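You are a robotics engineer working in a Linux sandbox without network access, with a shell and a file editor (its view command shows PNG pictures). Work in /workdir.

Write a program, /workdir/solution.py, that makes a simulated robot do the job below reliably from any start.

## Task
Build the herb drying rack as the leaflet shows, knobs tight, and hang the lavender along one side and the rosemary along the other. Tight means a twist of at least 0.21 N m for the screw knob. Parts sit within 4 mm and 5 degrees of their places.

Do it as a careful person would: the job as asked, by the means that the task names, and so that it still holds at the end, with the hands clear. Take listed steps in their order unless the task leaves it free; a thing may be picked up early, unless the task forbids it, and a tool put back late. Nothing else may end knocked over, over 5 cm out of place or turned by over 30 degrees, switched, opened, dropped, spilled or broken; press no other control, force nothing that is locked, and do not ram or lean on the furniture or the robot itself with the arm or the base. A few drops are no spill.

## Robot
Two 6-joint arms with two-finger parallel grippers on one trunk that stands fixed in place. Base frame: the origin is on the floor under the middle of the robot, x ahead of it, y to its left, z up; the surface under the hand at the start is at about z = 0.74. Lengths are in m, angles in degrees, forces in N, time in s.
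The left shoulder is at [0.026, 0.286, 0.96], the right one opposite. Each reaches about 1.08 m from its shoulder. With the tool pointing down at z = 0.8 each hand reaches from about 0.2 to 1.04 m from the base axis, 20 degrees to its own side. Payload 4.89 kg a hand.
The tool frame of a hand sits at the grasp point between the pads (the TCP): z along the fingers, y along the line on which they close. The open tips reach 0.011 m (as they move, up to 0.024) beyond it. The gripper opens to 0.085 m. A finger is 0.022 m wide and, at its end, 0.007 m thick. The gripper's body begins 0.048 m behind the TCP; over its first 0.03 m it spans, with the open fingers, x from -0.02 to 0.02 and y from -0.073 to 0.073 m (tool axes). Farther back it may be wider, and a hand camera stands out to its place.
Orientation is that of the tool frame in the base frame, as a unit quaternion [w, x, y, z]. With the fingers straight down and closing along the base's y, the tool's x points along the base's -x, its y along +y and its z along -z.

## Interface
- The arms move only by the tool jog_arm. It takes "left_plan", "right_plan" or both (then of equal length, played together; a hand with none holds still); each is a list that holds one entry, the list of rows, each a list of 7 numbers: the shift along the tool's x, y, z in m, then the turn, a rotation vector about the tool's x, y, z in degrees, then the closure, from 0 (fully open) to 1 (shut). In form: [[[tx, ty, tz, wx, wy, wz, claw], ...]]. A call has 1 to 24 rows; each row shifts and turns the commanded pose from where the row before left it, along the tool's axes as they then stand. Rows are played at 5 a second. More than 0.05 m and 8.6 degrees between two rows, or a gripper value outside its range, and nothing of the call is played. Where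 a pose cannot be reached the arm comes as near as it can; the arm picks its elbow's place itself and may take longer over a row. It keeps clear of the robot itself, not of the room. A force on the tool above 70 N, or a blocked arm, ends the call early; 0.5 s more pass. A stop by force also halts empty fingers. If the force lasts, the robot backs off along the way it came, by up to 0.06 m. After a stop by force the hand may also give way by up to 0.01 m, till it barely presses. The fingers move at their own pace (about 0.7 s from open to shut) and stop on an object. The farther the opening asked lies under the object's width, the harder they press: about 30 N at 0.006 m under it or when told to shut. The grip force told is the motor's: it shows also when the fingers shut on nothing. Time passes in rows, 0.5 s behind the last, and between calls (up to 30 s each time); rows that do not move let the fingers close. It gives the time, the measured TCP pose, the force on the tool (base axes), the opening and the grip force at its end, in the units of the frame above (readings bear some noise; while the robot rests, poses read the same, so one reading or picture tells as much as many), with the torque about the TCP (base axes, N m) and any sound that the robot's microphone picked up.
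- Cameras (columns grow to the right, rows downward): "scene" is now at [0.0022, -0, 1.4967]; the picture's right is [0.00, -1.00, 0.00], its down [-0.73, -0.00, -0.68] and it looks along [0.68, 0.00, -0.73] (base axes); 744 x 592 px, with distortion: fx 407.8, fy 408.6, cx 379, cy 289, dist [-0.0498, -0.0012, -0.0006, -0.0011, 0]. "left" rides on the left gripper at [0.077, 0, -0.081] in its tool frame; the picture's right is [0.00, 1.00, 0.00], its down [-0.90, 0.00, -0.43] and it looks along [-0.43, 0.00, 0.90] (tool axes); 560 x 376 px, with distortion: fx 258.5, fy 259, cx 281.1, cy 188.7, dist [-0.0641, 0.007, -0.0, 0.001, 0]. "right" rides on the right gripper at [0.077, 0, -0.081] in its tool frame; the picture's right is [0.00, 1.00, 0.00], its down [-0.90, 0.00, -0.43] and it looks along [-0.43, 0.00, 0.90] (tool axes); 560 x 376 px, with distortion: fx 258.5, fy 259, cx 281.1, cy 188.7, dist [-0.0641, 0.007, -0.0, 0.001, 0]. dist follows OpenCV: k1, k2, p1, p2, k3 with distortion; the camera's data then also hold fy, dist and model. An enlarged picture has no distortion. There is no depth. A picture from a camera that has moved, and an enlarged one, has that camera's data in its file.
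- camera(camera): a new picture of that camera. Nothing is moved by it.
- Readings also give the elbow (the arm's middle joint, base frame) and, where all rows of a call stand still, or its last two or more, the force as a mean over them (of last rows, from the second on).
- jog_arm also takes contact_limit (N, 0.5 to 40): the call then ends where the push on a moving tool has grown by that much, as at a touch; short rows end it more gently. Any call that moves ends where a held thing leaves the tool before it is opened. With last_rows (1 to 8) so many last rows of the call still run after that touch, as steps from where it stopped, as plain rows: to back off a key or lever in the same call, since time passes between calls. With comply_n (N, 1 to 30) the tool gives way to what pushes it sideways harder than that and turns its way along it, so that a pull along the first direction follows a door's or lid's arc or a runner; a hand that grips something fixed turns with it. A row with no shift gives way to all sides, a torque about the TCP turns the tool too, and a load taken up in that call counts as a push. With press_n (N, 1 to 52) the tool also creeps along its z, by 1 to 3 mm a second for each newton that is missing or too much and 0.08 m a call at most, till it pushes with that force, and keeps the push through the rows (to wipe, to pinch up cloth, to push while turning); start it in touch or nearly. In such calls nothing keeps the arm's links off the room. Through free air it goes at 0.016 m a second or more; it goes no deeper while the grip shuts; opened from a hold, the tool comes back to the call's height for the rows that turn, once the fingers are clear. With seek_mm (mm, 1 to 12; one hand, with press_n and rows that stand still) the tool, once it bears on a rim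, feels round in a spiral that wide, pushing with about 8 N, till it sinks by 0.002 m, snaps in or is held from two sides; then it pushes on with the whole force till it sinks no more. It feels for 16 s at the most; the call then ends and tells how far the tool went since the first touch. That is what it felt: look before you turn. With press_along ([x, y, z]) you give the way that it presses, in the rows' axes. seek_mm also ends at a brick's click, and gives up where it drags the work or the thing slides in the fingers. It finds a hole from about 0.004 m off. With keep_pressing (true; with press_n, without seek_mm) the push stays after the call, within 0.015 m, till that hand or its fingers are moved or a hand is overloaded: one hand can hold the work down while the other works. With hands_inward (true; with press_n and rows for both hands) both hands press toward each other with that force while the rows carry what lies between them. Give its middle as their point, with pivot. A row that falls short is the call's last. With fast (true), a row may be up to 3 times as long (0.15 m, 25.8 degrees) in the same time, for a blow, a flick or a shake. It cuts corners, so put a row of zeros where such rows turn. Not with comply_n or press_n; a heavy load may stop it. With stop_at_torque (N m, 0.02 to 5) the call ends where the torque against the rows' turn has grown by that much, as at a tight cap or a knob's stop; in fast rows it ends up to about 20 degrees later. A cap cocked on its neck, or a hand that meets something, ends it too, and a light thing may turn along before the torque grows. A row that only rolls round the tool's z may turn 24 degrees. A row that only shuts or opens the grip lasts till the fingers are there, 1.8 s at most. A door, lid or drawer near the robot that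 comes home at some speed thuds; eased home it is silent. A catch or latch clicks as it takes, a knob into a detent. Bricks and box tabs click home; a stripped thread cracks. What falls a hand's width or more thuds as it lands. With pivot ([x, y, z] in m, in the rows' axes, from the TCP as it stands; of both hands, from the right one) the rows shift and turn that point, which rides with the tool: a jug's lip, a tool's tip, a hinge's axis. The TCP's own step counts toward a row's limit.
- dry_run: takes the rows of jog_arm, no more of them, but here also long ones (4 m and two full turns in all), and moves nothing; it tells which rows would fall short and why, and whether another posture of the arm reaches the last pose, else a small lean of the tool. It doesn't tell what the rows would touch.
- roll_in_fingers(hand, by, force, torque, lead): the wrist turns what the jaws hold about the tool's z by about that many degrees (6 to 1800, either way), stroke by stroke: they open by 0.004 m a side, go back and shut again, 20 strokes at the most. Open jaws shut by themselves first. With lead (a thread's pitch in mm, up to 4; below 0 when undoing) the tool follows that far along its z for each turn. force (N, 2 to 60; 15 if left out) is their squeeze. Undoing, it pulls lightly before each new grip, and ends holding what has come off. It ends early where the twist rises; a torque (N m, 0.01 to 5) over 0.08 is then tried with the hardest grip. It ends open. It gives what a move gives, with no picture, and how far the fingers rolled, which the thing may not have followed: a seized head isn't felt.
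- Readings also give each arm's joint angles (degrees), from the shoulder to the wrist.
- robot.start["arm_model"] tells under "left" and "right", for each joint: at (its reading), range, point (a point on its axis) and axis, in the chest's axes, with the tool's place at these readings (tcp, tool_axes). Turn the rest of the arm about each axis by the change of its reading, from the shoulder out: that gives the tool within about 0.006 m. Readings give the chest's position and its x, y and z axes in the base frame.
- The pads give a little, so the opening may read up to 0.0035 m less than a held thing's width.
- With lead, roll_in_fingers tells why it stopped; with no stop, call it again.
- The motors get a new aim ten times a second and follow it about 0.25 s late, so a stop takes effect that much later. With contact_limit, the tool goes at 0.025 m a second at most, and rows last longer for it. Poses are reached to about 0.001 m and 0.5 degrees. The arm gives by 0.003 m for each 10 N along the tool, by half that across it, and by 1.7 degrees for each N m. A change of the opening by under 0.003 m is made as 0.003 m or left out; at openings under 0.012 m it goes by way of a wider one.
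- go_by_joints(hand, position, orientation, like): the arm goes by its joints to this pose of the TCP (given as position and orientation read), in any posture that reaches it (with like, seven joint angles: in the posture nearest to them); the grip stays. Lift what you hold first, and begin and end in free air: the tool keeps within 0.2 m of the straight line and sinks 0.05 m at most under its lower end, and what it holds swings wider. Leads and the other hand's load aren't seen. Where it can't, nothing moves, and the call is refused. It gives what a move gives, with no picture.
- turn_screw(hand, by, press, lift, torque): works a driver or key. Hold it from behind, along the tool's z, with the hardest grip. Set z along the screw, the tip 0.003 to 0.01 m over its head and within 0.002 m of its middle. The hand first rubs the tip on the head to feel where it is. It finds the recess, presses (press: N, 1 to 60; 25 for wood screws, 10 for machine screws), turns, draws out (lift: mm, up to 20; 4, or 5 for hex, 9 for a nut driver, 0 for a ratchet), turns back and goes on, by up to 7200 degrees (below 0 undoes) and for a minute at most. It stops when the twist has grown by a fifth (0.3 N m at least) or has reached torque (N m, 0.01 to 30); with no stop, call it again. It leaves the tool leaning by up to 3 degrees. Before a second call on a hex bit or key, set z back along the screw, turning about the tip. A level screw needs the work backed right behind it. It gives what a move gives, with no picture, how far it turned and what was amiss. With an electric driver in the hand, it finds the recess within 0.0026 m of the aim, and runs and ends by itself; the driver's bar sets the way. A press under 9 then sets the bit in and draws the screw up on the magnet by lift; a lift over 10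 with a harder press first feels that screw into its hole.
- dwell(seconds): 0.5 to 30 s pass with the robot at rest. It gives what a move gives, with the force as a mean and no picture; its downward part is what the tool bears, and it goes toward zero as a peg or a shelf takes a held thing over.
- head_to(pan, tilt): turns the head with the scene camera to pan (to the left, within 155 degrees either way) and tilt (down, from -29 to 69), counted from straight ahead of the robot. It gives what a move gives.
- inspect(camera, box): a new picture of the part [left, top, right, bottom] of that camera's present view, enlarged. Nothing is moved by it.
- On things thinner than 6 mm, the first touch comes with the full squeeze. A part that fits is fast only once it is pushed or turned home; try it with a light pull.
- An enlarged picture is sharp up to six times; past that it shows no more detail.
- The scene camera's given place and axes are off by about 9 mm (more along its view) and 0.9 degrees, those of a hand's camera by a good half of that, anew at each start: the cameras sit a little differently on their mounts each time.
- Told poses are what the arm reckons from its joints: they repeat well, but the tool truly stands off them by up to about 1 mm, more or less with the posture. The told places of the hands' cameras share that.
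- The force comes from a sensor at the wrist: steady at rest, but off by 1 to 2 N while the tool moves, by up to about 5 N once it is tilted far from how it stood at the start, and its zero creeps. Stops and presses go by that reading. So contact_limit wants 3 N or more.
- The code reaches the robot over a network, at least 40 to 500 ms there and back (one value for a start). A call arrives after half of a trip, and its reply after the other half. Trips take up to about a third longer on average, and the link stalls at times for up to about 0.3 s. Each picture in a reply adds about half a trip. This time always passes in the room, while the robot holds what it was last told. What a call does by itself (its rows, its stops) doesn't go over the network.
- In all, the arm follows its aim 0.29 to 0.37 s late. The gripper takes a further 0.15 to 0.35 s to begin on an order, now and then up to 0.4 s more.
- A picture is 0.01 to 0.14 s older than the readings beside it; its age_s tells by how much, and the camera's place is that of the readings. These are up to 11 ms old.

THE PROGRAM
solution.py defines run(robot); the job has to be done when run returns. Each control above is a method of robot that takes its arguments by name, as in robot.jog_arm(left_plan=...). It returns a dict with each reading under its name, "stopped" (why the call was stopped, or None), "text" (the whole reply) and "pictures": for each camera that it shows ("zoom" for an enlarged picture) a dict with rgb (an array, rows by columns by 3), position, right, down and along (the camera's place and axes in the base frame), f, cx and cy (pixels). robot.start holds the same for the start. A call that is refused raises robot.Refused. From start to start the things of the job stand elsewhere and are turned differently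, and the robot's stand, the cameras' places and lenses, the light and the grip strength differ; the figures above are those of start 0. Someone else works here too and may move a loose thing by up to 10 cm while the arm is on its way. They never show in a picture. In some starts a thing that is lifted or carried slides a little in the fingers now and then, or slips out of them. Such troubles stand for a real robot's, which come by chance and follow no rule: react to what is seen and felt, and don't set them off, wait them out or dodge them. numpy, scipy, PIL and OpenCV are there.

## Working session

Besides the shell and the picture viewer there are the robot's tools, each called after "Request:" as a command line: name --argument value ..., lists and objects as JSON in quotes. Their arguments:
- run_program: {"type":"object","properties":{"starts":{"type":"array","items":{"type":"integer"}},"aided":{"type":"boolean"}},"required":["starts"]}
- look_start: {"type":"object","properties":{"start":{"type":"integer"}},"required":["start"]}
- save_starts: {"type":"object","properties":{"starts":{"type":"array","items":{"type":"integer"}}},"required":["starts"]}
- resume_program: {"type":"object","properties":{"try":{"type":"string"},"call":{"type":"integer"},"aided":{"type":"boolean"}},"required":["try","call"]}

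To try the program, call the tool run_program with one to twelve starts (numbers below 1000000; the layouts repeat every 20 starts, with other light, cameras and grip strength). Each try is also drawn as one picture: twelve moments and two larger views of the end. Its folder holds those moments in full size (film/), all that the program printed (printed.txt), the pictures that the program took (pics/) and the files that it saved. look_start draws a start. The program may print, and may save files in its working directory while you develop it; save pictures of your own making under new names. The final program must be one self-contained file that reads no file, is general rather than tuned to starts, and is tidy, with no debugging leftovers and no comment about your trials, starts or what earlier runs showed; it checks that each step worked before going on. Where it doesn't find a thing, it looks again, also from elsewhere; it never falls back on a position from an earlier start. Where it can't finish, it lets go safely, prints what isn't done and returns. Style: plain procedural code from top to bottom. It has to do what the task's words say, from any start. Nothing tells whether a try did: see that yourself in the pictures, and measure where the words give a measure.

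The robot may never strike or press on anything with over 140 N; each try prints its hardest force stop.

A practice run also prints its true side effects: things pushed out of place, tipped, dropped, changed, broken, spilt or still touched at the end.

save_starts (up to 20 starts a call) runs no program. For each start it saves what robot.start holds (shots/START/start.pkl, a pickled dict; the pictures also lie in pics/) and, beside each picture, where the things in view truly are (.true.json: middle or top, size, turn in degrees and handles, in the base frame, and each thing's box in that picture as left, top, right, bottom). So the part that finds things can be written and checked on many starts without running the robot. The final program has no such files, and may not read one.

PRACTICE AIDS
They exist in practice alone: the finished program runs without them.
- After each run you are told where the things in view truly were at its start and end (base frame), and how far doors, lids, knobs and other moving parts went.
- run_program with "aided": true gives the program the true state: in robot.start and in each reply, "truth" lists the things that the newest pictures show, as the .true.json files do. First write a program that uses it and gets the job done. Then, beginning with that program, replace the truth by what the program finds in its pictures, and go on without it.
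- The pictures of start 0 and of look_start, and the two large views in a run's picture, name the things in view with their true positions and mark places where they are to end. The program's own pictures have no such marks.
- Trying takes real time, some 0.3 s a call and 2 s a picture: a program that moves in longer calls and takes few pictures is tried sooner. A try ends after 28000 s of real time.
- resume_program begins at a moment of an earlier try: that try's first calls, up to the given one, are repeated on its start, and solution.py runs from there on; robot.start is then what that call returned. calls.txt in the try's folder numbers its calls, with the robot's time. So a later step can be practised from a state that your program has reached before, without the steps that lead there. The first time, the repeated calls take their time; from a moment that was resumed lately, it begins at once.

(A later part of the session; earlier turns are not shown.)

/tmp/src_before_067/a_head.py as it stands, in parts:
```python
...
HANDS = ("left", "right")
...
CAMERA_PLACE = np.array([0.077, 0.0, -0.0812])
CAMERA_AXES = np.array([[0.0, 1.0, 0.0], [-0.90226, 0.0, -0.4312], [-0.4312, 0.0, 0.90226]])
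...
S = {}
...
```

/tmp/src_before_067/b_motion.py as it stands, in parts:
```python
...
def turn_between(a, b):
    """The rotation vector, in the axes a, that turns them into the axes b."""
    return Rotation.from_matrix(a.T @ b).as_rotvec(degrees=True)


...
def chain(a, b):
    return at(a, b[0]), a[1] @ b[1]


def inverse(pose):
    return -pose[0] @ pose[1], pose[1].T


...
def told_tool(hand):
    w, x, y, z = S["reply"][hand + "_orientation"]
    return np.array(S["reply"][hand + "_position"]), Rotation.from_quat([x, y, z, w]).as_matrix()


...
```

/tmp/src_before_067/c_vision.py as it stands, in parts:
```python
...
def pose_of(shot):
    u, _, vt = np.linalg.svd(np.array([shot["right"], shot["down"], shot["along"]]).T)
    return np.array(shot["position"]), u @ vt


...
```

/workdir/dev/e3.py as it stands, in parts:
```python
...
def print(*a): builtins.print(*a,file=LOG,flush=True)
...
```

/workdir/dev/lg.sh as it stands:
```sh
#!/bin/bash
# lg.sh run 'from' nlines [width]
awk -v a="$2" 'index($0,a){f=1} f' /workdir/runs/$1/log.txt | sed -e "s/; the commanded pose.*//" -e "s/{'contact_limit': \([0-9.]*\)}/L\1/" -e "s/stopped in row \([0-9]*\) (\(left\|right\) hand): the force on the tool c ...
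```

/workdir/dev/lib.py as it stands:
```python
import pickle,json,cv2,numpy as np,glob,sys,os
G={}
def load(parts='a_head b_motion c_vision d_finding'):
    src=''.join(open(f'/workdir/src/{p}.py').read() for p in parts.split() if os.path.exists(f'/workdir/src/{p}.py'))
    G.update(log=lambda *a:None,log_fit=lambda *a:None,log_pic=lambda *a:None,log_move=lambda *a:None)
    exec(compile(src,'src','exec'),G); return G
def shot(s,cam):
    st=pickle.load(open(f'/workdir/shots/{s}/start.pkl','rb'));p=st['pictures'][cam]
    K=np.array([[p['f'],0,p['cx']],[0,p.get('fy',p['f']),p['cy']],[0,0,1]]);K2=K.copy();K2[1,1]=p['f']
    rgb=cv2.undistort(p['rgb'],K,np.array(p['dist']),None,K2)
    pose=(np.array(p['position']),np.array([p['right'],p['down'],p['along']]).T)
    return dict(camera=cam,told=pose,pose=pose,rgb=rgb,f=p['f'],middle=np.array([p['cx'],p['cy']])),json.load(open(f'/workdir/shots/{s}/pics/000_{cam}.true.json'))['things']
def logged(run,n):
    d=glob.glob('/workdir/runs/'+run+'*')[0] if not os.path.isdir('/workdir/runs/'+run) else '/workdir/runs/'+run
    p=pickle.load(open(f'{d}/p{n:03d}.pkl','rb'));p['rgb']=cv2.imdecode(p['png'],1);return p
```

Request:
run_program --starts '[227]' --aided true

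```text
start 227: the program ran to its end; ended at 383 s after 247 calls; force stops 0; side effects: herb rail is still touched; picture: runs/068_start227/film.png
truly, at the start (base frame, m): herb rack base middle [0.673, 0.081, 0.755], turned -86.0 degrees; rack post middle [0.747, 0.379, 0.848], turned -90.0 degrees; bud dish middle [0.51, 0.341, 0.753], turned -90.0 degrees; rack post middle [0.747, 0.304, 0.848], turned -90.0 degrees; bud dish middle [0.596, 0.353, 0.753], turned 82.0 degrees; slotted rail middle [0.622, 0.453, 0.75], turned 0.0 degrees; lavender bunch middle [0.522, -0.15, 0.756], turned -90.0 degrees; lavender bunch middle [0.523, -0.206, 0.756], turned -90.0 degrees; lavender bunch middle [0.523, -0.262, 0.756], turned -90.0 degrees; lavender bunch middle [0.524, -0.318, 0.756], turned -90.0 degrees; rosemary bunch middle [0.692, -0.148, 0.756], turned -90.0 degrees; rosemary bunch middle [0.693, -0.204, 0.756], turned -90.0 degrees; rosemary bunch middle [0.693, -0.26, 0.756], turned -90.0 degrees; rosemary bunch middle [0.694, -0.316, 0.756], turned -90.0 degrees; screw knob middle [0.694, 0.348, 0.754], turned -144.0 degrees; screw knob middle [0.694, 0.285, 0.754], turned 159.0 degrees
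truly, at the end (base frame, m): herb rack base middle [0.673, 0.081, 0.755], turned -86.0 degrees; rack post middle [0.665, 0.206, 0.851], turned -86.0 degrees; bud dish middle [0.677, 0.025, 0.774], turned -86.0 degrees; rack post middle [0.682, -0.045, 0.851], turned -86.0 degrees; bud dish middle [0.669, 0.135, 0.774], turned 94.0 degrees; slotted rail middle [0.675, 0.083, 0.983], turned -86.0 degrees; lavender bunch middle [0.522, -0.15, 0.756], turned -90.0 degrees; lavender bunch middle [0.523, -0.206, 0.756], turned -90.0 degrees; lavender bunch middle [0.523, -0.262, 0.756], turned -90.0 degrees; lavender bunch middle [0.524, -0.318, 0.756], turned -90.0 degrees; rosemary bunch middle [0.692, -0.148, 0.756], turned -90.0 degrees; rosemary bunch middle [0.693, -0.204, 0.756], turned -90.0 degrees; rosemary bunch middle [0.693, -0.26, 0.756], turned -90.0 degrees; rosemary bunch middle [0.694, -0.316, 0.756], turned -90.0 degrees; screw knob middle [0.694, 0.348, 0.754], turned -144.0 degrees; screw knob middle [0.694, 0.285, 0.754], turned 159.0 degrees
Trying again: the left hand did not get to its goal: it fell short.
Trying again: the dish does not sit in its place.
Trying again: the dish does not sit in its place.
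Trying again: the dish does not sit in its place.
Trying again: the dish does not sit in its place.
Trying again: the dish does not sit in its place.
the rail does not go into its seat
the rail does not go into its seat
```

```bash
cd /workdir; cp dev/solution_067.py solution.py; dev/lg.sh 068_start227 'pads' 400 190 | grep -v '^ t=' | grep -v '^pic' | head -120
```

```text
pads right 1.0 [ 4.24 0.58 2.24 -0.21 0.39 0.3 ]
pads left 1.0 [ 6.39 3.89 -12.55 0.46 0.01 0.34]
TROUBLE the left hand did not get to its goal: it fell short
spot base [[0.813, 0.69, 0.09, 96.0]]
pads right 1.0 [ 4.23 0.63 2.21 -0.18 0.39 0.31]
pads left 1.0 [ 6.35 3.73 -12.52 0.37 0.02 0.34]
spot base [[0.677, 0.673, 0.08, 96.0]]
FIT [7] base sup=0.97 m=6 at=[672.7 78.2 763.7] yaw=-86.1 d=[ 1.8 0. -6.3] [ 0. 0.3 -2.1] err=[-0.3 -2.7 -6.3] tilt=0
spot base [[0.35, 0.673, 0.076, 92.0]]
FIT [8] base sup=0.99 m=5 at=[672.5 78.4 764. ] yaw=-86.1 d=[-2.7 -0.1 -6. ] [0. 0.4 1.9] err=[-0.5 -2.5 -6. ] tilt=0
FIT [9] base sup=0.95 m=11 at=[673.8 81.2 763. ] yaw=-86.0 d=[-2.7 1.5 -1. ] [-0. -0. 0.1] err=[ 0.8 0.2 -7. ] tilt=0
FIT [10] base sup=0.99 m=14 at=[672.5 78.5 763.4] yaw=-86.1 d=[-0.1 -0. -0.6] [0. 0.3 0. ] err=[-0.5 -2.4 -6.6] tilt=0
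cal [ 6.19 4.37 -12.7 0.68 0.1 0.34] 0.89 [672.8 80.2 763. ]
FIT [4] base sup=0.72 m=8 at=[693.2 93.5 765.6] yaw=-85.7 d=[-11.8 21.2 2.5] [ 0.1 -0.1 0.3] err=[20.2 12.5 -4.4] tilt=0
spot dish [[0.868, 0.505, 0.34, 90.0], [0.824, 0.595, 0.355, 90.0], [0.504, 0.713, -0.298, 0.0], [0.477, 0.71, -0.183, 6.0], [0.444, 0.71, -0.24, 6.0], [0.42, 0.53, -0.303, 0.0]]
spot post [[0.539, 0.743, 0.305, 0.0], [0.503, 0.738, 0.377, 0.0]]
spot rail [[0.638, 0.62, 0.455, 0.0], [0.152, 0.753, 0.45, 168.0]]
spot knob [[0.94, 0.693, 0.35, 0.0], [0.832, 0.693, 0.285, 0.0], [0.397, 0.823, 0.075, 0.0]]
spot lavender [[0.595, 0.598, -0.328, 180.0], [0.583, 0.595, -0.27, 180.0], [0.545, 0.595, -0.213, 180.0], [0.478, 0.595, -0.155, 180.0]]
spot rosemary [[0.531, 0.773, -0.325, 180.0], [0.466, 0.77, -0.268, 180.0], [0.403, 0.77, -0.21, 180.0], [0.379, 0.77, -0.153, 180.0]]
STATE ready t=44.6
== dish 1 0 44.6
spot dish [[0.941, 0.598, 0.35, 84.0], [0.918, 0.513, 0.337, 90.0], [0.146, 0.533, 0.385, 0.0], [0.287, 0.423, 0.357, 42.0], [0.141, 0.455, 0.28, 6.0], [0.125, 0.575, 0.305, 0.0]]
FIT [11] dish sup=1.00 m=33 at=[510. 338.6 756.7] yaw=-90.1 d=[-1.1 -2.5 1.7] [-0.2 0.5 -0.1] err=[ 0. -2.3 -5.3] tilt=0
FIT [11, 12] dish sup=1.00 m=27 at=[510.1 338.5 756.3] yaw=-90.1 d=[ 0.1 0. -0.4] [-0. 0.3 -0. ] err=[ 0.1 -2.5 -5.7] tilt=0
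FIT [13] dish sup=0.89 m=16 at=[677.4 25.1 811.1] yaw=-86.1 d=[ 0.9 -0.2 -0.9] [-0.1 2. -0.2] err=[-0.7 -2.6 -5.9] tilt=0
FIT [13] base sup=0.91 m=0 at=[673. 77.6 763.8] yaw=-86.2 d=[ 2.6 -0. 0.7] [-0. 0. -0.2] err=[ 0. -3.4 -6.2] tilt=0
miss [-0.2 -0.3 -0. ]
set_down [ 0.6 -0.7 0.7]
FIT [14] dish sup=1.00 m=27 at=[677.2 25.6 779.8] yaw=-85.8 d=[-0.2 0.6 2.8] [ 0.2 -2.3 0.2] err=[-0.7 -0.8 -3.1] tilt=0
confirm dish 1 [-0.2 0.6 2.8] [ 0.2 -2.3 0.2] 1.0
TROUBLE the dish does not sit in its place
== dish 1 1 81.5
FIT [15] dish sup=1.00 m=30 at=[677.7 22.7 778.2] yaw=-85.9 d=[2.7 0.9 1.2] [-0.3 1.6 0.1] err=[-0.3 -3.1 -4.8] tilt=0
FIT [15, 16] dish sup=0.84 m=24 at=[677.6 22.9 777.8] yaw=-85.8 d=[-0.3 -0.2 -0.4] [-0. 0.2 0.1] err=[-0.4 -3. -5.2] tilt=0
FIT [17] dish sup=0.85 m=15 at=[676.7 24.6 810.9] yaw=-85.9 d=[ 1.2 -0.1 -1.1] [-0.1 1.9 -0.1] err=[-0.3 -3. -6.1] tilt=0
FIT [17] base sup=0.79 m=1 at=[673.1 77.7 763.7] yaw=-86.2 d=[2.5 0.1 0.6] [-0. 0. -0.3] err=[ 0.1 -3.3 -6.3] tilt=0
miss [-0.4 -0.6 -0. ]
miss [-0.3 0.5 -0. ]
set_down [ 0. -0.8 0.7]
FIT [18] dish sup=1.00 m=31 at=[676.5 22.3 778.3] yaw=-85.9 d=[ 3. -0.4 1.2] [-0.5 1.4 0.1] err=[-0.6 -2.5 -4.7] tilt=0
confirm dish 1 [ 3. -0.4 1.2] [-0.5 1.4 0.1] 1.0
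TROUBLE the dish does not sit in its place
== dish 1 2 102.0
FIT [19] dish sup=1.00 m=30 at=[676.5 22.1 778.2] yaw=-85.9 d=[ 3.2 -0.5 1.1] [-0.4 1.6 0. ] err=[-0.6 -2.7 -4.8] tilt=0
FIT [19, 20] dish sup=0.88 m=24 at=[676.6 22.3 777.5] yaw=-85.8 d=[-0.2 0.2 -0.6] [0. 0.2 0.1] err=[-0.4 -2.7 -5.5] tilt=0
FIT [21] dish sup=0.74 m=17 at=[677. 24.1 812.2] yaw=-85.9 d=[ 0.7 -0.2 -0.1] [-0. 0.7 -0.1] err=[-0. -2.7 -5.8] tilt=0
FIT [21] base sup=0.80 m=1 at=[673.2 77.8 763.7] yaw=-86.2 d=[2.4 0.2 0.7] [-0. 0. -0.3] err=[ 0.2 -3.2 -6.3] tilt=0
miss [-0.5 -0.2 -0. ]
set_down [ 0.6 0.2 -0.2]
FIT [22] dish sup=1.00 m=31 at=[676.8 22.5 778.3] yaw=-86.5 d=[ 2.8 -0.1 1.2] [-0.2 1.5 -0.5] err=[-0.2 -3.2 -4.7] tilt=0
confirm dish 1 [ 2.8 -0.1 1.2] [-0.2 1.5 -0.5] 1.0
TROUBLE the dish does not sit in its place
== dish 1 3 121.6
FIT [23] dish sup=1.00 m=27 at=[676.6 25.9 780. ] yaw=-86.3 d=[-0.6 -0.1 2.9] [ 0.4 -2.2 -0.3] err=[-0.3 -0.4 -3. ] tilt=0
FIT [23, 24] dish sup=0.82 m=18 at=[677.2 22.8 777.5] yaw=-86.3 d=[ 3.1 0.4 -2.5] [ 0. 0.2 -0. ] err=[ 0.2 -3.2 -5.5] tilt=0
FIT [25] dish sup=0.89 m=16 at=[676.9 24.6 811. ] yaw=-86.0 d=[ 0.7 -0.1 -0.6] [-0.1 1.9 -0.1] err=[-0.1 -3.1 -6. ] tilt=1
FIT [25] base sup=0.91 m=1 at=[673.1 77.9 763.7] yaw=-86.2 d=[2.3 0.1 0.7] [-0. 0. -0.2] err=[ 0.1 -3.1 -6.3] tilt=0
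miss [-0.7 0.1 -0. ]
miss [ 0.2 0.3 -0. ]
set_down [-0.2 -0.5 0.5]
FIT [26] dish sup=1.00 m=29 at=[676. 25.6 779.5] yaw=-85.9 d=[-0.4 -0.7 2.5] [ 0.7 -2. 0.1] err=[ 0.1 -0.7 -3.5] tilt=0
confirm dish 1 [-0.4 -0.7 2.5] [ 0.7 -2. 0.1] 1.0
TROUBLE the dish does not sit in its place
== dish 1 4 141.9
FIT [27] dish sup=1.00 m=31 at=[676.1 22.6 778.2] yaw=-86.0 d=[ 2.6 -0.8 1.2] [-0.3 1.4 -0. ] err=[ 0. -3.1 -4.8] tilt=0
FIT [27, 28] dish sup=0.84 m=21 at=[676.4 22.8 777.2] yaw=-85.9 d=[-0.1 0.3 -1. ] [0. 0.2 0.1] err=[ 0.4 -3.2 -5.8] tilt=0
FIT [29] dish sup=0.87 m=17 at=[676.9 24.8 811.2] yaw=-86.0 d=[ 0.6 -0.1 -0.8] [-0.1 2. -0.1] err=[-0.1 -2.9 -6.8] tilt=0
FIT [29] base sup=0.85 m=1 at=[673. 77.7 763.7] yaw=-86.2 d=[2.5 0. 0.7] [-0. 0. -0.2] err=[ 0. -3.3 -6.3] tilt=0
miss [-0.3 -0.6 -0. ]
miss [-0.4 0.4 -0. ]
set_down [ 0.6 -0.6 0.2]
FIT [30] dish sup=1.00 m=30 at=[677. 22. 778.2] yaw=-86.1 d=[3.3 0.1 1.2] [-0.5 1.5 -0.2] err=[-0.1 -2.8 -4.8] tilt=0
confirm dish 1 [3.3 0.1 1.2] [-0.5 1.5 -0.2] 1.0
TROUBLE the dish does not sit in its place
== dish 1 5 162.3
FIT [31] dish sup=1.00 m=31 at=[677.2 22.1 778.3] yaw=-86.1 d=[3.3 0.3 1.3] [-0.4 1.5 -0.1] err=[ 0.1 -2.7 -4.7] tilt=0
FIT [31, 32] dish sup=0.84 m=25 at=[677.3 22.2 777.5] yaw=-86.0 d=[-0.2 0.1 -0.8] [0. 0.2 0.1] err=[ 0.3 -2.7 -5.5] tilt=0
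FIT [33] dish sup=0.84 m=17 at=[677.3 24.4 811.5] yaw=-86.0 d=[ 0.6 -0.1 -0.5] [-0.1 2. -0. ] err=[ 0.3 -3.2 -6.5] tilt=0
FIT [33] base sup=0.91 m=1 at=[673.1 77.7 763.7] yaw=-86.2 d=[2.5 0.1 0.7] [-0. 0. -0.2] err=[ 0.1 -3.3 -6.3] tilt=0
miss [ 0.3 -0.4 -0. ]
set_down [ 0.2 -0.1 -0. ]
FIT [34] dish sup=1.00 m=30 at=[677.1 22.6 778.3] yaw=-86.0 d=[2.7 0.2 1.2] [-0.2 1.5 -0. ] err=[ 0. -2.2 -4.7] tilt=0
confirm dish 1 [2.7 0.2 1.2] [-0.2 1.5 -0. ] 1.0
== dish -1 0 181.6
spot dish [[0.705, 0.598, 0.35, 78.0], [0.206, 0.603, 0.297, 120.0], [0.153, 0.588, 0.4, 138.0], [0.163, 0.585, 0.24, 174.0], [0.133, 0.653, 0.252, 24.0]]
FIT [35] dish sup=1.00 m=32 at=[595.8 350.3 757.1] yaw=-97.6 d=[ 0. -1.7 2.1] [-0.2 0.7 4.4] err=[-0.2 -2.5 -4.9] tilt=0
FIT [35, 36] dish sup=1.00 m=27 at=[595.7 350.3 756.3] yaw=-97.6 d=[ 0. -0.2 -0.8] [-0. 0.3 0.1] err=[-0.3 -2.6 -5.7] tilt=0
FIT [37] dish sup=0.91 m=19 at=[669.5 134.6 811.1] yaw=-85.8 d=[ 0.5 -0.1 -0.5] [-0. 1.8 -0. ] err=[-0.6 -3.1 -5.9] tilt=0
FIT [37] base sup=0.64 m=1 at=[672.7 77.7 763.4] yaw=-86.2 d=[ 2.4 -0.3 0.4] [-0. 0. -0.3] err=[-0.3 -3.3 -6.6] tilt=0
miss [-0.7 0.3 -0. ]
miss [ 0.4 0.2 -0. ]
set_down [-0.3 -0.1 0.1]
FIT [38] dish sup=1.00 m=32 at=[668.4 132.3 778.1] yaw=-86.3 d=[ 2.7 -0.8 1. ] [-0.4 1.8 -0.3] err=[-0.7 -2.4 -4.9] tilt=0
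confirm dish -1 [ 2.7 -0.8 1. ] [-0.4 1.8 -0.3] 1.0
STATE dish t=206.4
== post 1 0 206.4
spot post [[0.644, 0.747, 0.302, 0.0], [0.423, 0.75, 0.377, 0.0]]
FIT [39] post sup=0.86 m=10 at=[749.1 303.6 923.7] yaw=-0.6 d=[1.6 1.1 0.7] [ 0.2 0.1 -0.6] err=[ 1.9 -0.1 -5.3] tilt=0
FIT [39, 40] post sup=0.67 m=7 at=[749.5 304. 924.1] yaw=-0.5 d=[0.4 0.4 0.4] [0.1 0. 0.2] err=[ 2.5 0.1 -4.9] tilt=0
FIT [41] held_post sup=0.90 m=11 at=[685.6 -44.5 965.8] yaw=4.3 d=[ 1.9 -0.1 -1.3] [-0.4 1. 0. ] err=[ 3. -0.1 -6.2] tilt=0
FIT [41] base sup=1.00 m=6 at=[673.8 80.2 763. ] yaw=-86.0 d=[0.1 0.9 0. ] [-0. -0. -0.] err=[ 0.8 -0.8 -7. ] tilt=0
miss [-0.2 -1.5 -0. ]
miss [-0.4 0.5 -0. ]
miss [-0.8 0.5 -0. ]
miss [ 0.4 0.5 -0. ]
set_down [ 0.1 -0.7 21.7]
FIT [42] held_post sup=0.98 m=14 at=[682.1 -45.8 967.2] yaw=4.0 d=[ 1.8 -0.1 -1.2] [-0.2 0.9 0.1] err=[ 3.2 -0.6 -6.8] tilt=1
FIT [42] base sup=1.00 m=6 at=[673.9 80.1 763. ] yaw=-85.9 d=[ 0.2 1. -0.1] [-0. 0. 0.] err=[ 0.9 -0.9 -7. ] tilt=0
miss [ 0.1 -0.1 -0. ]
set_down [ 0.5 -0.3 0.5]
FIT [43] post sup=0.84 m=9 at=[684.2 -45.5 926.8] yaw=4.1 d=[ 2.6 -0.2 1.2] [0.1 0.6 0. ] err=[ 1.4 -0.4 -5.2] tilt=0
confirm post 1 [ 2.6 -0.2 1.2] [0.1 0.6 0. ] 0.84
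== post -1 0 241.2
spot post [[0.641, 0.745, 0.38, 0.0], [0.197, 0.712, 0.427, 0.0], [0.179, 0.66, 0.427, 0.0]]
FIT [44] post sup=0.90 m=11 at=[749.7 379. 922.1] yaw=-0.4 d=[ 4.7 -1. -0.9] [-0. 0. -0.4] err=[ 2.7 0. -6.9] tilt=0
FIT [44, 45] post sup=0.84 m=11 at=[749.9 379. 922.4] yaw=-0.4 d=[ 0.1 -0. 0.2] [0. 0. 0.] err=[ 2.9 0.1 -6.6] tilt=0
FIT [46] held_post sup=0.73 m=6 at=[664.9 206.2 967.3] yaw=4.0 d=[ 1.3 -0.3 0.5] [-0. 3.8 0. ] err=[-2.3 -0.5 -6.5] tilt=0
FIT [46] base sup=1.00 m=8 at=[673.8 80.3 763. ] yaw=-86.1 d=[-0. 1. 0.] [ 0. -0. -0.1] err=[ 0.8 -0.7 -7. ] tilt=0
miss [ 0.5 -0.5 -0. ]
```

```bash
cd /workdir; head -24 runs/068_start227/log.txt | cut -c1-210; dev/lg.sh 068_start227 'STATE post' 60 190 | grep -v '^pic' | head -48; python3 dev/ov.py /workdir/runs/068_start227 2 3r 6 5r 5; grep -h '^cal ' runs/0[2-6]*/log.txt | tr -d '[]' | awk '{print $4, $11}' | sort -n | awk '{printf "%s/%s ", $1,$2}'
```

```text
  t=3 l p=[ 399.4  499.4 1149.7] z=[0. 0.] yaw=-0.0 F=[0.3, 0.2, 0.0] T=[-0.03  0.04  0.  ] w=40.3 g=0  
  t=3 r p=[ 400.  -499.9 1149.4] z=[0.1 0.1] yaw=0.0 F=[0.2, 0.4, -0.5] T=[-0.06  0.04  0.  ] w=39.6 g=0  
pic 1 scene f=510
spot base [[0.808, 0.69, 0.09, 96.0]]
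pic 2 right f=683
pads right 1.0 [ 4.24  0.58  2.24 -0.21  0.39  0.3 ]
pic 3 left f=673
pads left 1.0 [  6.39   3.89 -12.55   0.46   0.01   0.34]
  t=13 l p=[692.4  89.2 993.8] z=[-0.3  0. ] yaw=-83.9 F=[0.0, 0.2, 0.0] T=[-0.04 -0.01  0.  ] w=40.3 g=0  
TROUBLE the left hand did not get to its goal: it fell short
  t=16 l p=[ 401.2  499.6 1144.6] z=[ 0.1 -0.4] yaw=0.1 F=[0.3, -0.2, 0.0] T=[ 0.03  0.04 -0.01] w=40.3 g=0  
  t=16 r p=[ 400.8 -500.  1149.7] z=[-0.2 -0.1] yaw=-0.1 F=[0.2, -0.6, -0.2] T=[0.09 0.03 0.  ] w=39.6 g=0  
pic 4 scene f=510
spot base [[0.813, 0.69, 0.09, 96.0]]
pic 5 right f=662
pads right 1.0 [ 4.23  0.63  2.21 -0.18  0.39  0.31]
pic 6 left f=769
pads left 1.0 [  6.35   3.73 -12.52   0.37   0.02   0.34]
  t=26 l p=[691.4  89.7 996.4] z=[-0.2  0.3] yaw=-83.9 F=[-0.3, 0.1, -0.3] T=[-0.02 -0.09  0.03] w=40.3 g=0  
pic 7 left f=231
spot base [[0.677, 0.673, 0.08, 96.0]]
FIT [7] base_outline sup=0.97 m=6 at=[672.7  78.2 763.7] yaw=-86.1 d=[ 1.8  0.  -6.3] [ 0.   0.3 -2.1] err=[-0.3 -2.7 -6.3] tilt=0
  t=30 l p=[671.4  75.3 990.9] z=[-0.1 -0.1] yaw=-86.2 F=[0.3, 0.2, -0.1] T=[-0.04  0.03 -0.01] w=40.3 g=0  
pic 8 left f=231
STATE post t=277.8
 t=281 l p=[638.6 455. 879.8] z=[-0.3 0.3] yaw=0.2 F=[-0.1, 0.4, 0.1] T=[-0.08 -0.01 0. ] w=39.9 g=0 
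spot rail [[0.463, 0.63, 0.452, 0.0], [0.131, 0.53, 0.455, 176.0], [0.121, 0.748, 0.502, 76.0], [0.112, 0.748, 0.397, 100.0]]
FIT [49] rail sup=0.96 m=16 at=[623.8 452.4 750.4] yaw=-0.2 d=[-6.2 -0.1 1.4] [ 0. 0.7 -0.2] err=[ 1.7 -0.6 -5.6] tilt=0
 t=284 l p=[623.3 452.7 789.1] z=[-0.3 0.2] yaw=-0.5 F=[-0.2, 0.2, 0.2] T=[-0.05 -0.02 0.01] w=67.3 g=0 
FIT [49, 50] rail sup=0.72 m=12 at=[623.8 452.4 750.5] yaw=-0.2 d=[-0. -0. 0.1] [ 0. 0.3 -0. ] err=[ 1.7 -0.6 -5.5] tilt=0
 t=287 l p=[623.4 452.6 760.5] z=[-0.3 0.2] yaw=-0.4 F=[0.1, 0.3, 0.1] T=[-0.05 0.02 0. ] w=66.7 g=0 L4.0 
 t=289 l p=[623.4 452.6 760.6] z=[-0.2 0.1] yaw=-0.4 F=[-0.2, 0.0, 0.0] T=[-0.01 -0.15 -0.01] w=58.1 g=30 
STATE held t=288.8
studs [array([667. , 205.9, 949.6]), array([684.5, -45.5, 950.3])]
 t=294 l p=[675.7 80.3 993.3] z=[-0.1 -0.1] yaw=-86.1 F=[-0.2, 0.1, -1.1] T=[-0.05 -0.03 0.01] w=58.1 g=29 
FIT [51] rail sup=0.82 m=9 at=[673.3 75.7 982.4] yaw=-86.0 d=[ 1.4 -0.2 -1. ] [ 0.1 0.1 -0. ] err=[ 0.3 -3.3 -6.6] tilt=0
 t=296 l p=[674.3 79. 978.5] z=[-0.1 -0. ] yaw=-86.1 F=[0.0, 0.2, -1.1] T=[-0.04 0. 0. ] w=58.1 g=29 L4.0 
 t=298 l p=[674.5 80. 977.9] z=[-0.1 -0. ] yaw=-86.1 F=[0.1, -0.1, -1.3] T=[0.01 0.02 0.02] w=58.1 g=30 
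miss [ 1.3 2.1 -0. ]
 t=299 l p=[675.7 82. 978. ] z=[-0.1 -0. ] yaw=-86.1 F=[-0.1, -0.3, -1.3] T=[0.02 0. 0. ] w=58.1 g=30 
miss [ 0.1 0.1 -0. ]
 t=300 l p=[675.8 81.6 972.7] z=[-0.1 -0. ] yaw=-86.1 F=[-0.3, 0.5, 1.0] T=[-0.08 0. 0.03] w=58.1 g=30 L3.0 ['TOUCH3
set_down [-0. -0.5 23.2]
 t=301 l p=[674.8 81.8 994.5] z=[-0.1 -0. ] yaw=-86.1 F=[-0.1, 0.1, -1.4] T=[-0.03 -0.01 0.02] w=58.1 g=30 
FIT [52] rail sup=0.81 m=9 at=[674.6 79.9 983.8] yaw=-85.9 d=[ 1.4 -0.2 -1. ] [ 0. 0.3 -0. ] err=[-0.4 -3. -6.2] tilt=0
 t=304 l p=[675.4 81.8 978.7] z=[0.4 0. ] yaw=-86.1 F=[-0.5, 0.4, -0.8] T=[-0.09 -0.05 0.04] w=58.1 g=30 L4.0 
 t=305 l p=[675.4 81.8 978.7] z=[0.4 0. ] yaw=-86.1 F=[-0.5, 0.4, -1.1] T=[-0.09 -0.06 0.04] w=58.1 g=30 
miss [ 0.4 0.3 -0. ]
 t=306 l p=[675.5 81.9 973.2] z=[0.3 0.1] yaw=-86.1 F=[-0.2, 0.2, 1.2] T=[-0.02 0. 0.01] w=58.1 g=30 L3.0 ['TOUCH3
set_down [-0.3 -0.1 23.7]
 t=308 l p=[675.4 82.3 994.2] z=[ 0.2 -0.5] yaw=-86.1 F=[-0.1, -0.1, -1.2] T=[-0.01 0. 0.01] w=58.1 g=30 
FIT [53] rail sup=0.84 m=9 at=[675.1 80.3 983.2] yaw=-86.0 d=[ 1.5 -0.2 -1. ] [ 0. 0.3 -0. ] err=[ 0.1 -2.7 -5.8] tilt=0
 t=310 l p=[676.4 81.3 978.4] z=[-0.2 -0.5] yaw=-86.1 F=[-0.2, 0.2, -0.9] T=[-0.05 -0.01 0.02] w=58.1 g=30 L4.0 
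 t=311 l p=[676.4 81.3 978.4] z=[-0.2 -0.5] yaw=-86.1 F=[-0.2, 0.3, -1.0] T=[-0.06 -0.01 0.02] w=58.1 g=30 
miss [-0.5 -0.3 -0. ]
 t=313 l p=[676.5 81.1 973.1] z=[-0.3 -0.4] yaw=-86.1 F=[-0.5, 0.1, 0.7] T=[ 0.02 -0.05 0.02] w=58.1 g=30 L3.0 ['TOUCH3
set_down [ 0.6 0.1 23.6]
 t=314 l p=[675.9 81.3 994.6] z=[-0.2 -0.5] yaw=-86.1 F=[-0.3, -0.1, -1.3] T=[ 0. -0.03 -0.01] w=58.1 g=30 
FIT [54] rail sup=0.82 m=9 at=[675.9 79.3 983.4] yaw=-86.0 d=[ 1.5 -0.2 -0.9] [ 0. 0.6 -0.1] err=[-0.1 -3.7 -6.6] tilt=0
 t=316 l p=[675.4 83.4 977.7] z=[ 0.3 -0.9] yaw=-86.6 F=[0.2, 0.3, -0.9] T=[-0.03 0.04 0.03] w=58.1 g=30 L4.0 
 t=318 l p=[675.5 83.5 977.4] z=[ 0.3 -0.9] yaw=-86.1 F=[0.0, 0.3, -1.0] T=[-0.05 0.01 0.02] w=58.1 g=30 
miss [ 0.2 -0.1 -0. ]
 t=319 l p=[675.8 83.7 972.8] z=[ 0.3 -0.8] yaw=-86.1 F=[-0.3, -0.2, 0.8] T=[ 0.1 -0.02 0.02] w=58.1 g=30 L3.0 ['TOUCH4
set_down [ 0.1 0.3 23.3]
 t=320 l p=[675.7 83.6 994.6] z=[ 0.3 -0.9] yaw=-86.1 F=[0.0, 0.2, -1.4] T=[-0.04 0. -0.01] w=58.1 g=29 
FIT [55] rail sup=0.84 m=8 at=[675.4 81.5 983.6] yaw=-86.0 d=[ 1.5 -0.2 -0.9] [ 0. 1.1 -0.1] err=[-0.6 -3.5 -6.4] tilt=0
 t=323 l p=[676.6 81.7 978.3] z=[ 0.3 -0.9] yaw=-86.1 F=[-0.1, 0.3, -0.9] T=[-0.08 0. 0. ] w=58.1 g=30 L4.0 
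 t=324 l p=[676.7 81.7 978.4] z=[ 0.3 -0.9] yaw=-86.1 F=[-0.2, 0.2, -0.9] T=[-0.05 -0.02 0.01] w=58.1 g=30 
miss [ 0.3 0.8 -0. ]
 t=325 l p=[676.8 82.8 978.1] z=[ 0.3 -0.9] yaw=-86.1 F=[0.0, 0.0, -0.7] T=[-0.04 0. 0. ] w=58.1 g=30 
miss [ 0.2 -0.3 -0. ]
 t=326 l p=[677.1 82.7 972.9] z=[ 0.3 -0.9] yaw=-86.1 F=[-0.7, 0.4, 0.6] T=[-0.09 -0.07 0. ] w=58.1 g=30 L3.0 ['TOUCH4
-12.7/763. -12.45/769. -11.88/768.3 -11.54/768.1 -11.13/769.6 -9.22/769. -8.74/769.8 -7.56/768.5 -7.46/768.6 -5.35/769.3 -5.32/768.8 -5.32/769. -4.89/769. -4.88/769.8 -4.78/770.1 -4.77/770.2 -4.11/768.7 -4.09/768.6 -4.03/769.8 -3.34/769.5 -3.28/768.5 -2.88/769.9 -2.86/770. -2.59/769.1 -2.45/769.7 -1.41/769.1 -1.41/769.2 -0.96/769.3 -0.92/769.4 -0.43/769.3 0.13/768.9 0.23/768.9 0.43/768.8 0.44/769. 0.61/768.9 0.76/768.9 1.04/771.1 1.07/768.5 1.49/769.5 1.66/770.2 1.96/768.3 2.77/768.8 3.68/767.9 3.76/770. 3.87/768.8 4.58/769.3 4.6/769.3 4.79/768.6 5.41/768.1 5.59/769.4 6.09/769.4 6.39/769.8 7.56/769.6 7.83/769.8 7.98/769.3 7.98/769.3 8.44/769. 8.91/769.1 11.61/769. 13.14/769.3 
```

View /tmp/a.png

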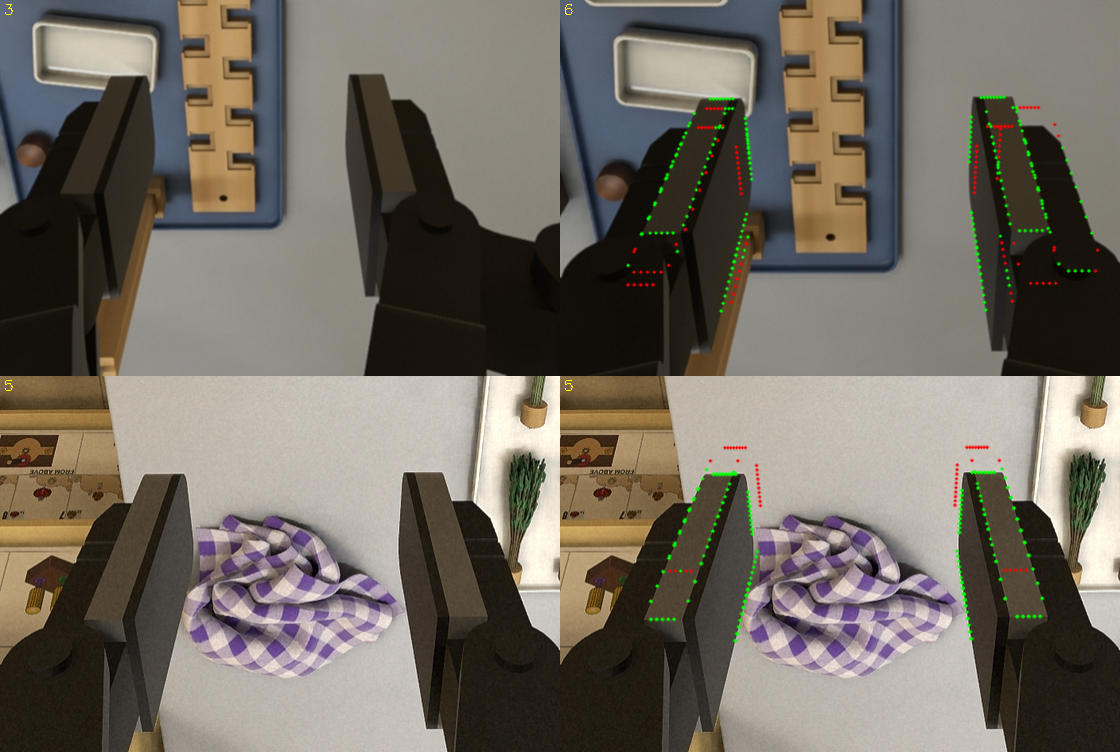

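```bash
cd /workdir/dev; cat > t10.py <<'E'
from hand import *
for d in sorted(glob.glob('/workdir/runs/06[368]*/state_ready.pkl')+glob.glob('/workdir/runs/049*/state_ready.pkl')):
    st=pickle.load(open(d,'rb')); b=st['bias']
    v=np.r_[b['left'][0],b['right'][0]]*1e3
    if np.abs(v).max()>0.3: print(d.split('/')[-2],v.round(2),[Rotation.from_matrix(b[h][1]).as_rotvec(degrees=True).round(2) for h in HANDS])
st=pickle.load(open('/workdir/runs/068_start227/state_ready.pkl','rb'))
print({k:v for k,v in st['lens']['left'].items() if k!='rgb'})
rows=[]
for d in sorted(glob.glob('/workdir/shots/*/start.pkl')):
    s=pickle.load(open(d,'rb'))
    for h in HANDS:
        S['reply']=s; t=told_tool(h); c=chain(inverse(t),pose_of(s['pictures'][h]))
        rows.append(np.r_[1e3*(c[0]-CAMERA_PLACE),turn_between(CAMERA_AXES.T,c[1])])
rows=np.array(rows);print(len(rows),np.abs(rows).max(0).round(2))
E
python3 t10.py; cat ../runs/068_start227/pics/000_left.json; echo; cat ../runs/067_start226/pics/000_left.json
```

```text
049_start200 [ 0.42 -0.02  0.29 -0.29  0.13 -0.58] [array([-0.06,  0.02, -0.02]), array([-0.03,  0.13,  0.02])]
049_start201 [-0.08  0.2   0.09  0.04 -0.13 -0.66] [array([ 0.08, -0.05, -0.  ]), array([ 0.01,  0.04, -0.11])]
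049_start203 [ 0.48  0.47  0.12 -0.26  0.36 -0.36] [array([ 0.06, -0.11, -0.01]), array([-0.08, -0.03,  0.01])]
049_start204 [-0.08 -0.57  0.49 -0.17  0.03 -0.76] [array([-0.05,  0.16, -0.  ]), array([-0.1 ,  0.12, -0.02])]
049_start205 [-0.16 -0.37 -0.02  0.24 -0.01 -0.45] [array([ 0.09, -0.  , -0.1 ]), array([-0.07,  0.15, -0.05])]
049_start206 [ 0.35  0.69  0.09 -0.27 -0.02 -0.17] [array([ 0.08, -0.1 ,  0.1 ]), array([0.07, 0.05, 0.06])]
049_start207 [-0.22 -0.33  0.3  -0.06 -0.   -0.15] [array([ 0.  , -0.13,  0.04]), array([-0.1 ,  0.04, -0.02])]
049_start208 [ 0.07 -0.51 -0.03 -0.09  0.12 -0.27] [array([0.03, 0.15, 0.12]), array([0.05, 0.09, 0.12])]
049_start209 [-0.25  0.06  0.33  0.11 -0.11 -0.18] [array([ 0.11, -0.01,  0.04]), array([ 0.02,  0.13, -0.  ])]
049_start210 [ 0.07 -0.5   0.3  -0.   -0.18 -0.59] [array([ 0.02,  0.15, -0.06]), array([-0.14,  0.14, -0.03])]
049_start211 [-0.16  0.33  0.08 -0.14  0.06 -0.34] [array([ 0.11,  0.11, -0.03]), array([-0.05,  0.22,  0.05])]
063_start212 [-0.16  0.17  0.44 -0.11 -0.04 -0.5 ] [array([ 0.13,  0.04, -0.04]), array([0.01, 0.08, 0.03])]
063_start213 [-0.39  0.73  0.28  0.36 -0.24 -0.05] [array([ 0.03, -0.01,  0.06]), array([ 0.05,  0.07, -0.08])]
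063_start214 [ 0.4  -0.45  0.17 -0.01 -0.21 -0.71] [array([0.03, 0.12, 0.02]), array([-0.15,  0.2 ,  0.03])]
063_start215 [ 0.07 -0.33  0.22  2.63 -0.04 -5.27] [array([ 0.16, -0.04, -0.  ]), array([ 0.  ,  0.16, -0.03])]
063_start217 [ 0.58  0.1   0.59  0.11  0.02 -0.3 ] [array([ 0.03, -0.03,  0.11]), array([-0.01,  0.04,  0.02])]
063_start218 [ 0.2  -0.6   0.14  0.34  0.04 -0.26] [array([ 0.06, -0.  , -0.12]), array([-0.08,  0.04, -0.04])]
063_start219 [ 0.1   0.11  0.5   0.49 -0.33 -0.41] [array([ 0.07, -0.1 , -0.07]), array([-0.14,  0.12,  0.01])]
063_start220 [-0.36  0.17  0.4  -0.04 -0.33 -0.43] [array([ 0.1 , -0.02,  0.06]), array([-0.01,  0.1 ,  0.06])]
063_start221 [-0.22  0.12  0.09  0.04  0.04 -0.45] [array([0.18, 0.04, 0.17]), array([0.06, 0.11, 0.08])]
063_start222 [-0.39 -0.16  0.28  0.13 -0.35 -0.26] [array([-0.08, -0.11, -0.06]), array([-0.02,  0.01, -0.05])]
063_start223 [ 0.62 -0.11  0.1   0.    0.17 -0.1 ] [array([ 0.16, -0.03, -0.06]), array([-0.01,  0.11,  0.01])]
066_start140 [ 0.44  1.77 -0.42 -0.12  0.36 -0.22] [array([0.11, 0.04, 0.01]), array([0.1 , 0.09, 0.02])]
066_start141 [ 0.88  0.07  0.16  0.3   0.09 -0.31] [array([ 0.03, -0.11,  0.11]), array([ 0.05, -0.07,  0.16])]
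066_start142 [ 0.24 -0.33 -0.29 -0.04  0.62 -0.44] [array([0.16, 0.02, 0.1 ]), array([0.1 , 0.03, 0.06])]
066_start143 [ 0.36 -0.54  0.46  0.38  0.23 -0.41] [array([ 0.05,  0.09, -0.04]), array([-0.15,  0.08, -0.02])]
066_start144 [ 0.79  0.11  0.22  0.08  0.39 -0.62] [array([-0.08, -0.03, -0.08]), array([-0.05,  0.06, -0.12])]
066_start145 [-0.8  -0.01  0.14  0.14 -0.21 -0.55] [array([0.06, 0.  , 0.07]), array([-0.16,  0.11,  0.12])]
066_start146 [-0.1   0.3   0.35  0.4  -0.33 -0.4 ] [array([-0.05, -0.06,  0.09]), array([-0.06,  0.  ,  0.08])]
066_start148 [-0.7  -0.04 -0.36 -0.15  0.06 -0.26] [array([-0.04,  0.04,  0.02]), array([-0.03, -0.03, -0.07])]
066_start149 [-0.16 -0.46  0.19  0.14  0.11 -0.15] [array([ 0.08, -0.04,  0.13]), array([0.05, 0.04, 0.03])]
066_start150 [-0.37  0.28  0.25 -0.14 -0.18 -0.03] [array([0.01, 0.01, 0.07]), array([0.05, 0.1 , 0.03])]
066_start151 [ 0.38 -0.69  0.46 -0.07  0.31 -0.56] [array([ 0.03, -0.04,  0.13]), array([-0.12,  0.12,  0.01])]
068_start227 [-0.33 -2.91 -5.11  0.32  0.08 -0.17] [array([ 0.02,  0.03, -0.04]), array([-0.  ,  0.13, -0.01])]
{'position': array([0.5032, 0.2794, 1.1538]), 'right': array([ 1.e-03,  1.e+00, -9.e-04]), 'down': array([ 9.031e-01, -5.000e-04,  4.295e-01]), 'along': array([ 0.4295, -0.0013, -0.9031]), 'f': 258.5, 'cx': 281.1, 'cy': 188.7, 'fy': 259.0, 'dist': array([-0.0641,  0.007 , -0.    ,  0.001 ,  0.    ]), 'model': 'radial', 'age_s': 0.028}
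122 [3.96 0.8  2.16 0.2  0.15 0.18]
{"position": [0.5032, 0.2794, 1.1538], "right": [0.001, 1.0, -0.0009], "down": [0.9031, -0.0005, 0.4295], "along": [0.4295, -0.0013, -0.9031], "f": 258.5, "cx": 281.1, "cy": 188.7, "fy": 259.0, "dist": [-0.0641, 0.007, -0.0, 0.001, 0], "model": "radial", "age_s": 0.028}
{"position": [0.5527, 0.2453, 1.149], "right": [-0.002, 1.0, -0.002], "down": [0.9027, 0.0027, 0.4302], "along": [0.4302, -0.001, -0.9027], "f": 258.5, "cx": 281.1, "cy": 188.7, "fy": 259.0, "dist": [-0.0641, 0.007, -0.0, 0.001, 0], "model": "radial", "age_s": 0.098}
```

Request:
save_starts --starts '[227,236,237,238,239,240,241,242]'

```text
shots/227: start.pkl, pics/000_scene.true.json, pics/000_right.true.json, pics/000_left.true.json
shots/236: start.pkl, pics/000_scene.true.json, pics/000_right.true.json, pics/000_left.true.json
shots/237: start.pkl, pics/000_scene.true.json, pics/000_right.true.json, pics/000_left.true.json
shots/238: start.pkl, pics/000_scene.true.json, pics/000_right.true.json, pics/000_left.true.json
shots/239: start.pkl, pics/000_scene.true.json, pics/000_right.true.json, pics/000_left.true.json
shots/240: start.pkl, pics/000_scene.true.json, pics/000_right.true.json, pics/000_left.true.json
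shots/241: start.pkl, pics/000_scene.true.json, pics/000_right.true.json, pics/000_left.true.json
shots/242: start.pkl, pics/000_scene.true.json, pics/000_right.true.json, pics/000_left.true.json
```

```bash
cd /workdir/dev; cat > t11.py <<'E'
from hand import *
rows=[]
starts=[(d.split('/')[-2],pickle.load(open(d,'rb'))) for d in sorted(glob.glob('/workdir/shots/*/start.pkl'))]
for n,s in starts:
    for h in HANDS:
        S['reply']=s; t=told_tool(h); c=chain(inverse(t),pose_of(s['pictures'][h]))
        rows.append((n,h,np.r_[1e3*(c[0]-CAMERA_PLACE),turn_between(CAMERA_AXES.T,c[1])]))
rows.sort(key=lambda r:-np.linalg.norm(r[2][:3]))
for r in rows[:10]: print(r[0],r[1],r[2].round(2))
A=np.array([r[2] for r in rows[8:]]); print(len(rows),'mean',A.mean(0).round(2),'sd',A.std(0).round(2))
print([l for l in starts[[n for n,_ in starts].index('227')][1]['text'].split('\n')][:30])
print(starts[0][1].keys())
E
python3 t11.py | cut -c1-1500
```

```text
227 left [-2.7  -0.6   5.3   0.11 -0.07  0.03]
8 right [ 3.96  0.24  2.16 -0.11  0.05 -0.11]
134 left [-0.5   0.19  1.7   0.05  0.01 -0.02]
130 left [-0.7  -0.5   0.9   0.06  0.05 -0.01]
10 right [ 0.96 -0.1   0.66 -0.09  0.05  0.1 ]
123 left [-0.3   0.7  -0.4   0.06 -0.06 -0.06]
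105 left [ 0.    0.61 -0.6   0.09 -0.04  0.03]
121 left [-0.04  0.8  -0.25 -0.08 -0.09 -0.05]
46 left [-0.74 -0.02 -0.35  0.06  0.03  0.08]
18 left [ 0.4  -0.7  -0.1  -0.    0.01 -0.03]
138 mean [-0.07  0.01 -0.01  0.05  0.    0.  ] sd [0.27 0.25 0.32 0.07 0.06 0.06]
['time: 0.0', 'left_position: [0.5775, 0.28, 1.0779]', 'left_orientation: [0.0, 0.0, 1.0, 0.0]', 'left_wrist_force: [0.0, 0.0, 0.0]', 'left_wrist_torque: [0.0, 0.0, 0.0]', 'left_grip_width: 0.0851', 'left_gripper_force: 0.1', 'left_joint angles: [0.7, 4.3, 0.0, 95.0, 99.4, 90.0, 0.7]', 'left_elbow: [0.0919, 0.413, 1.384]', 'right_position: [0.5658, -0.2114, 1.0049]', 'right_orientation: [0.0, 0.0, 1.0, 0.0]', 'right_wrist_force: [0.0, 0.0, 0.0]', 'right_wrist_torque: [0.0, 0.0, 0.0]', 'right_grip_width: 0.0851', 'right_gripper_force: 0.0', 'right_joint angles: [8.2, 8.4, 0.0, 101.5, 109.9, 90.0, 8.3]', 'right_elbow: [0.12, -0.404, 1.38]', 'chest position: [-0.0001, 0.0003, 0.9601]', 'chest axes: [[1.0, 0.0, 0.0], [0.0, 1.0, 0.0], [0.0, 0.0, 1.0]]', 'head pan, tilt: [2.6, 48.2]']
dict_keys(['stopped', 'text', 'time', 'left_position', 'left_orientation', 'left_wrist_force', 'left_wrist_torque', 'left_grip_width', 'left_gripper_force', 'left_joint angles', 'left_elbow', 'right_position', 'right_orientation', 'right_wrist_force', 'right_wrist_torque', 'right_grip_width', 'right_gripper_force', 'right_joint angles', 'right_elbow', 'chest position', 'chest axes', 'head pan, tilt', 'pictures', 'arm_model'])
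```

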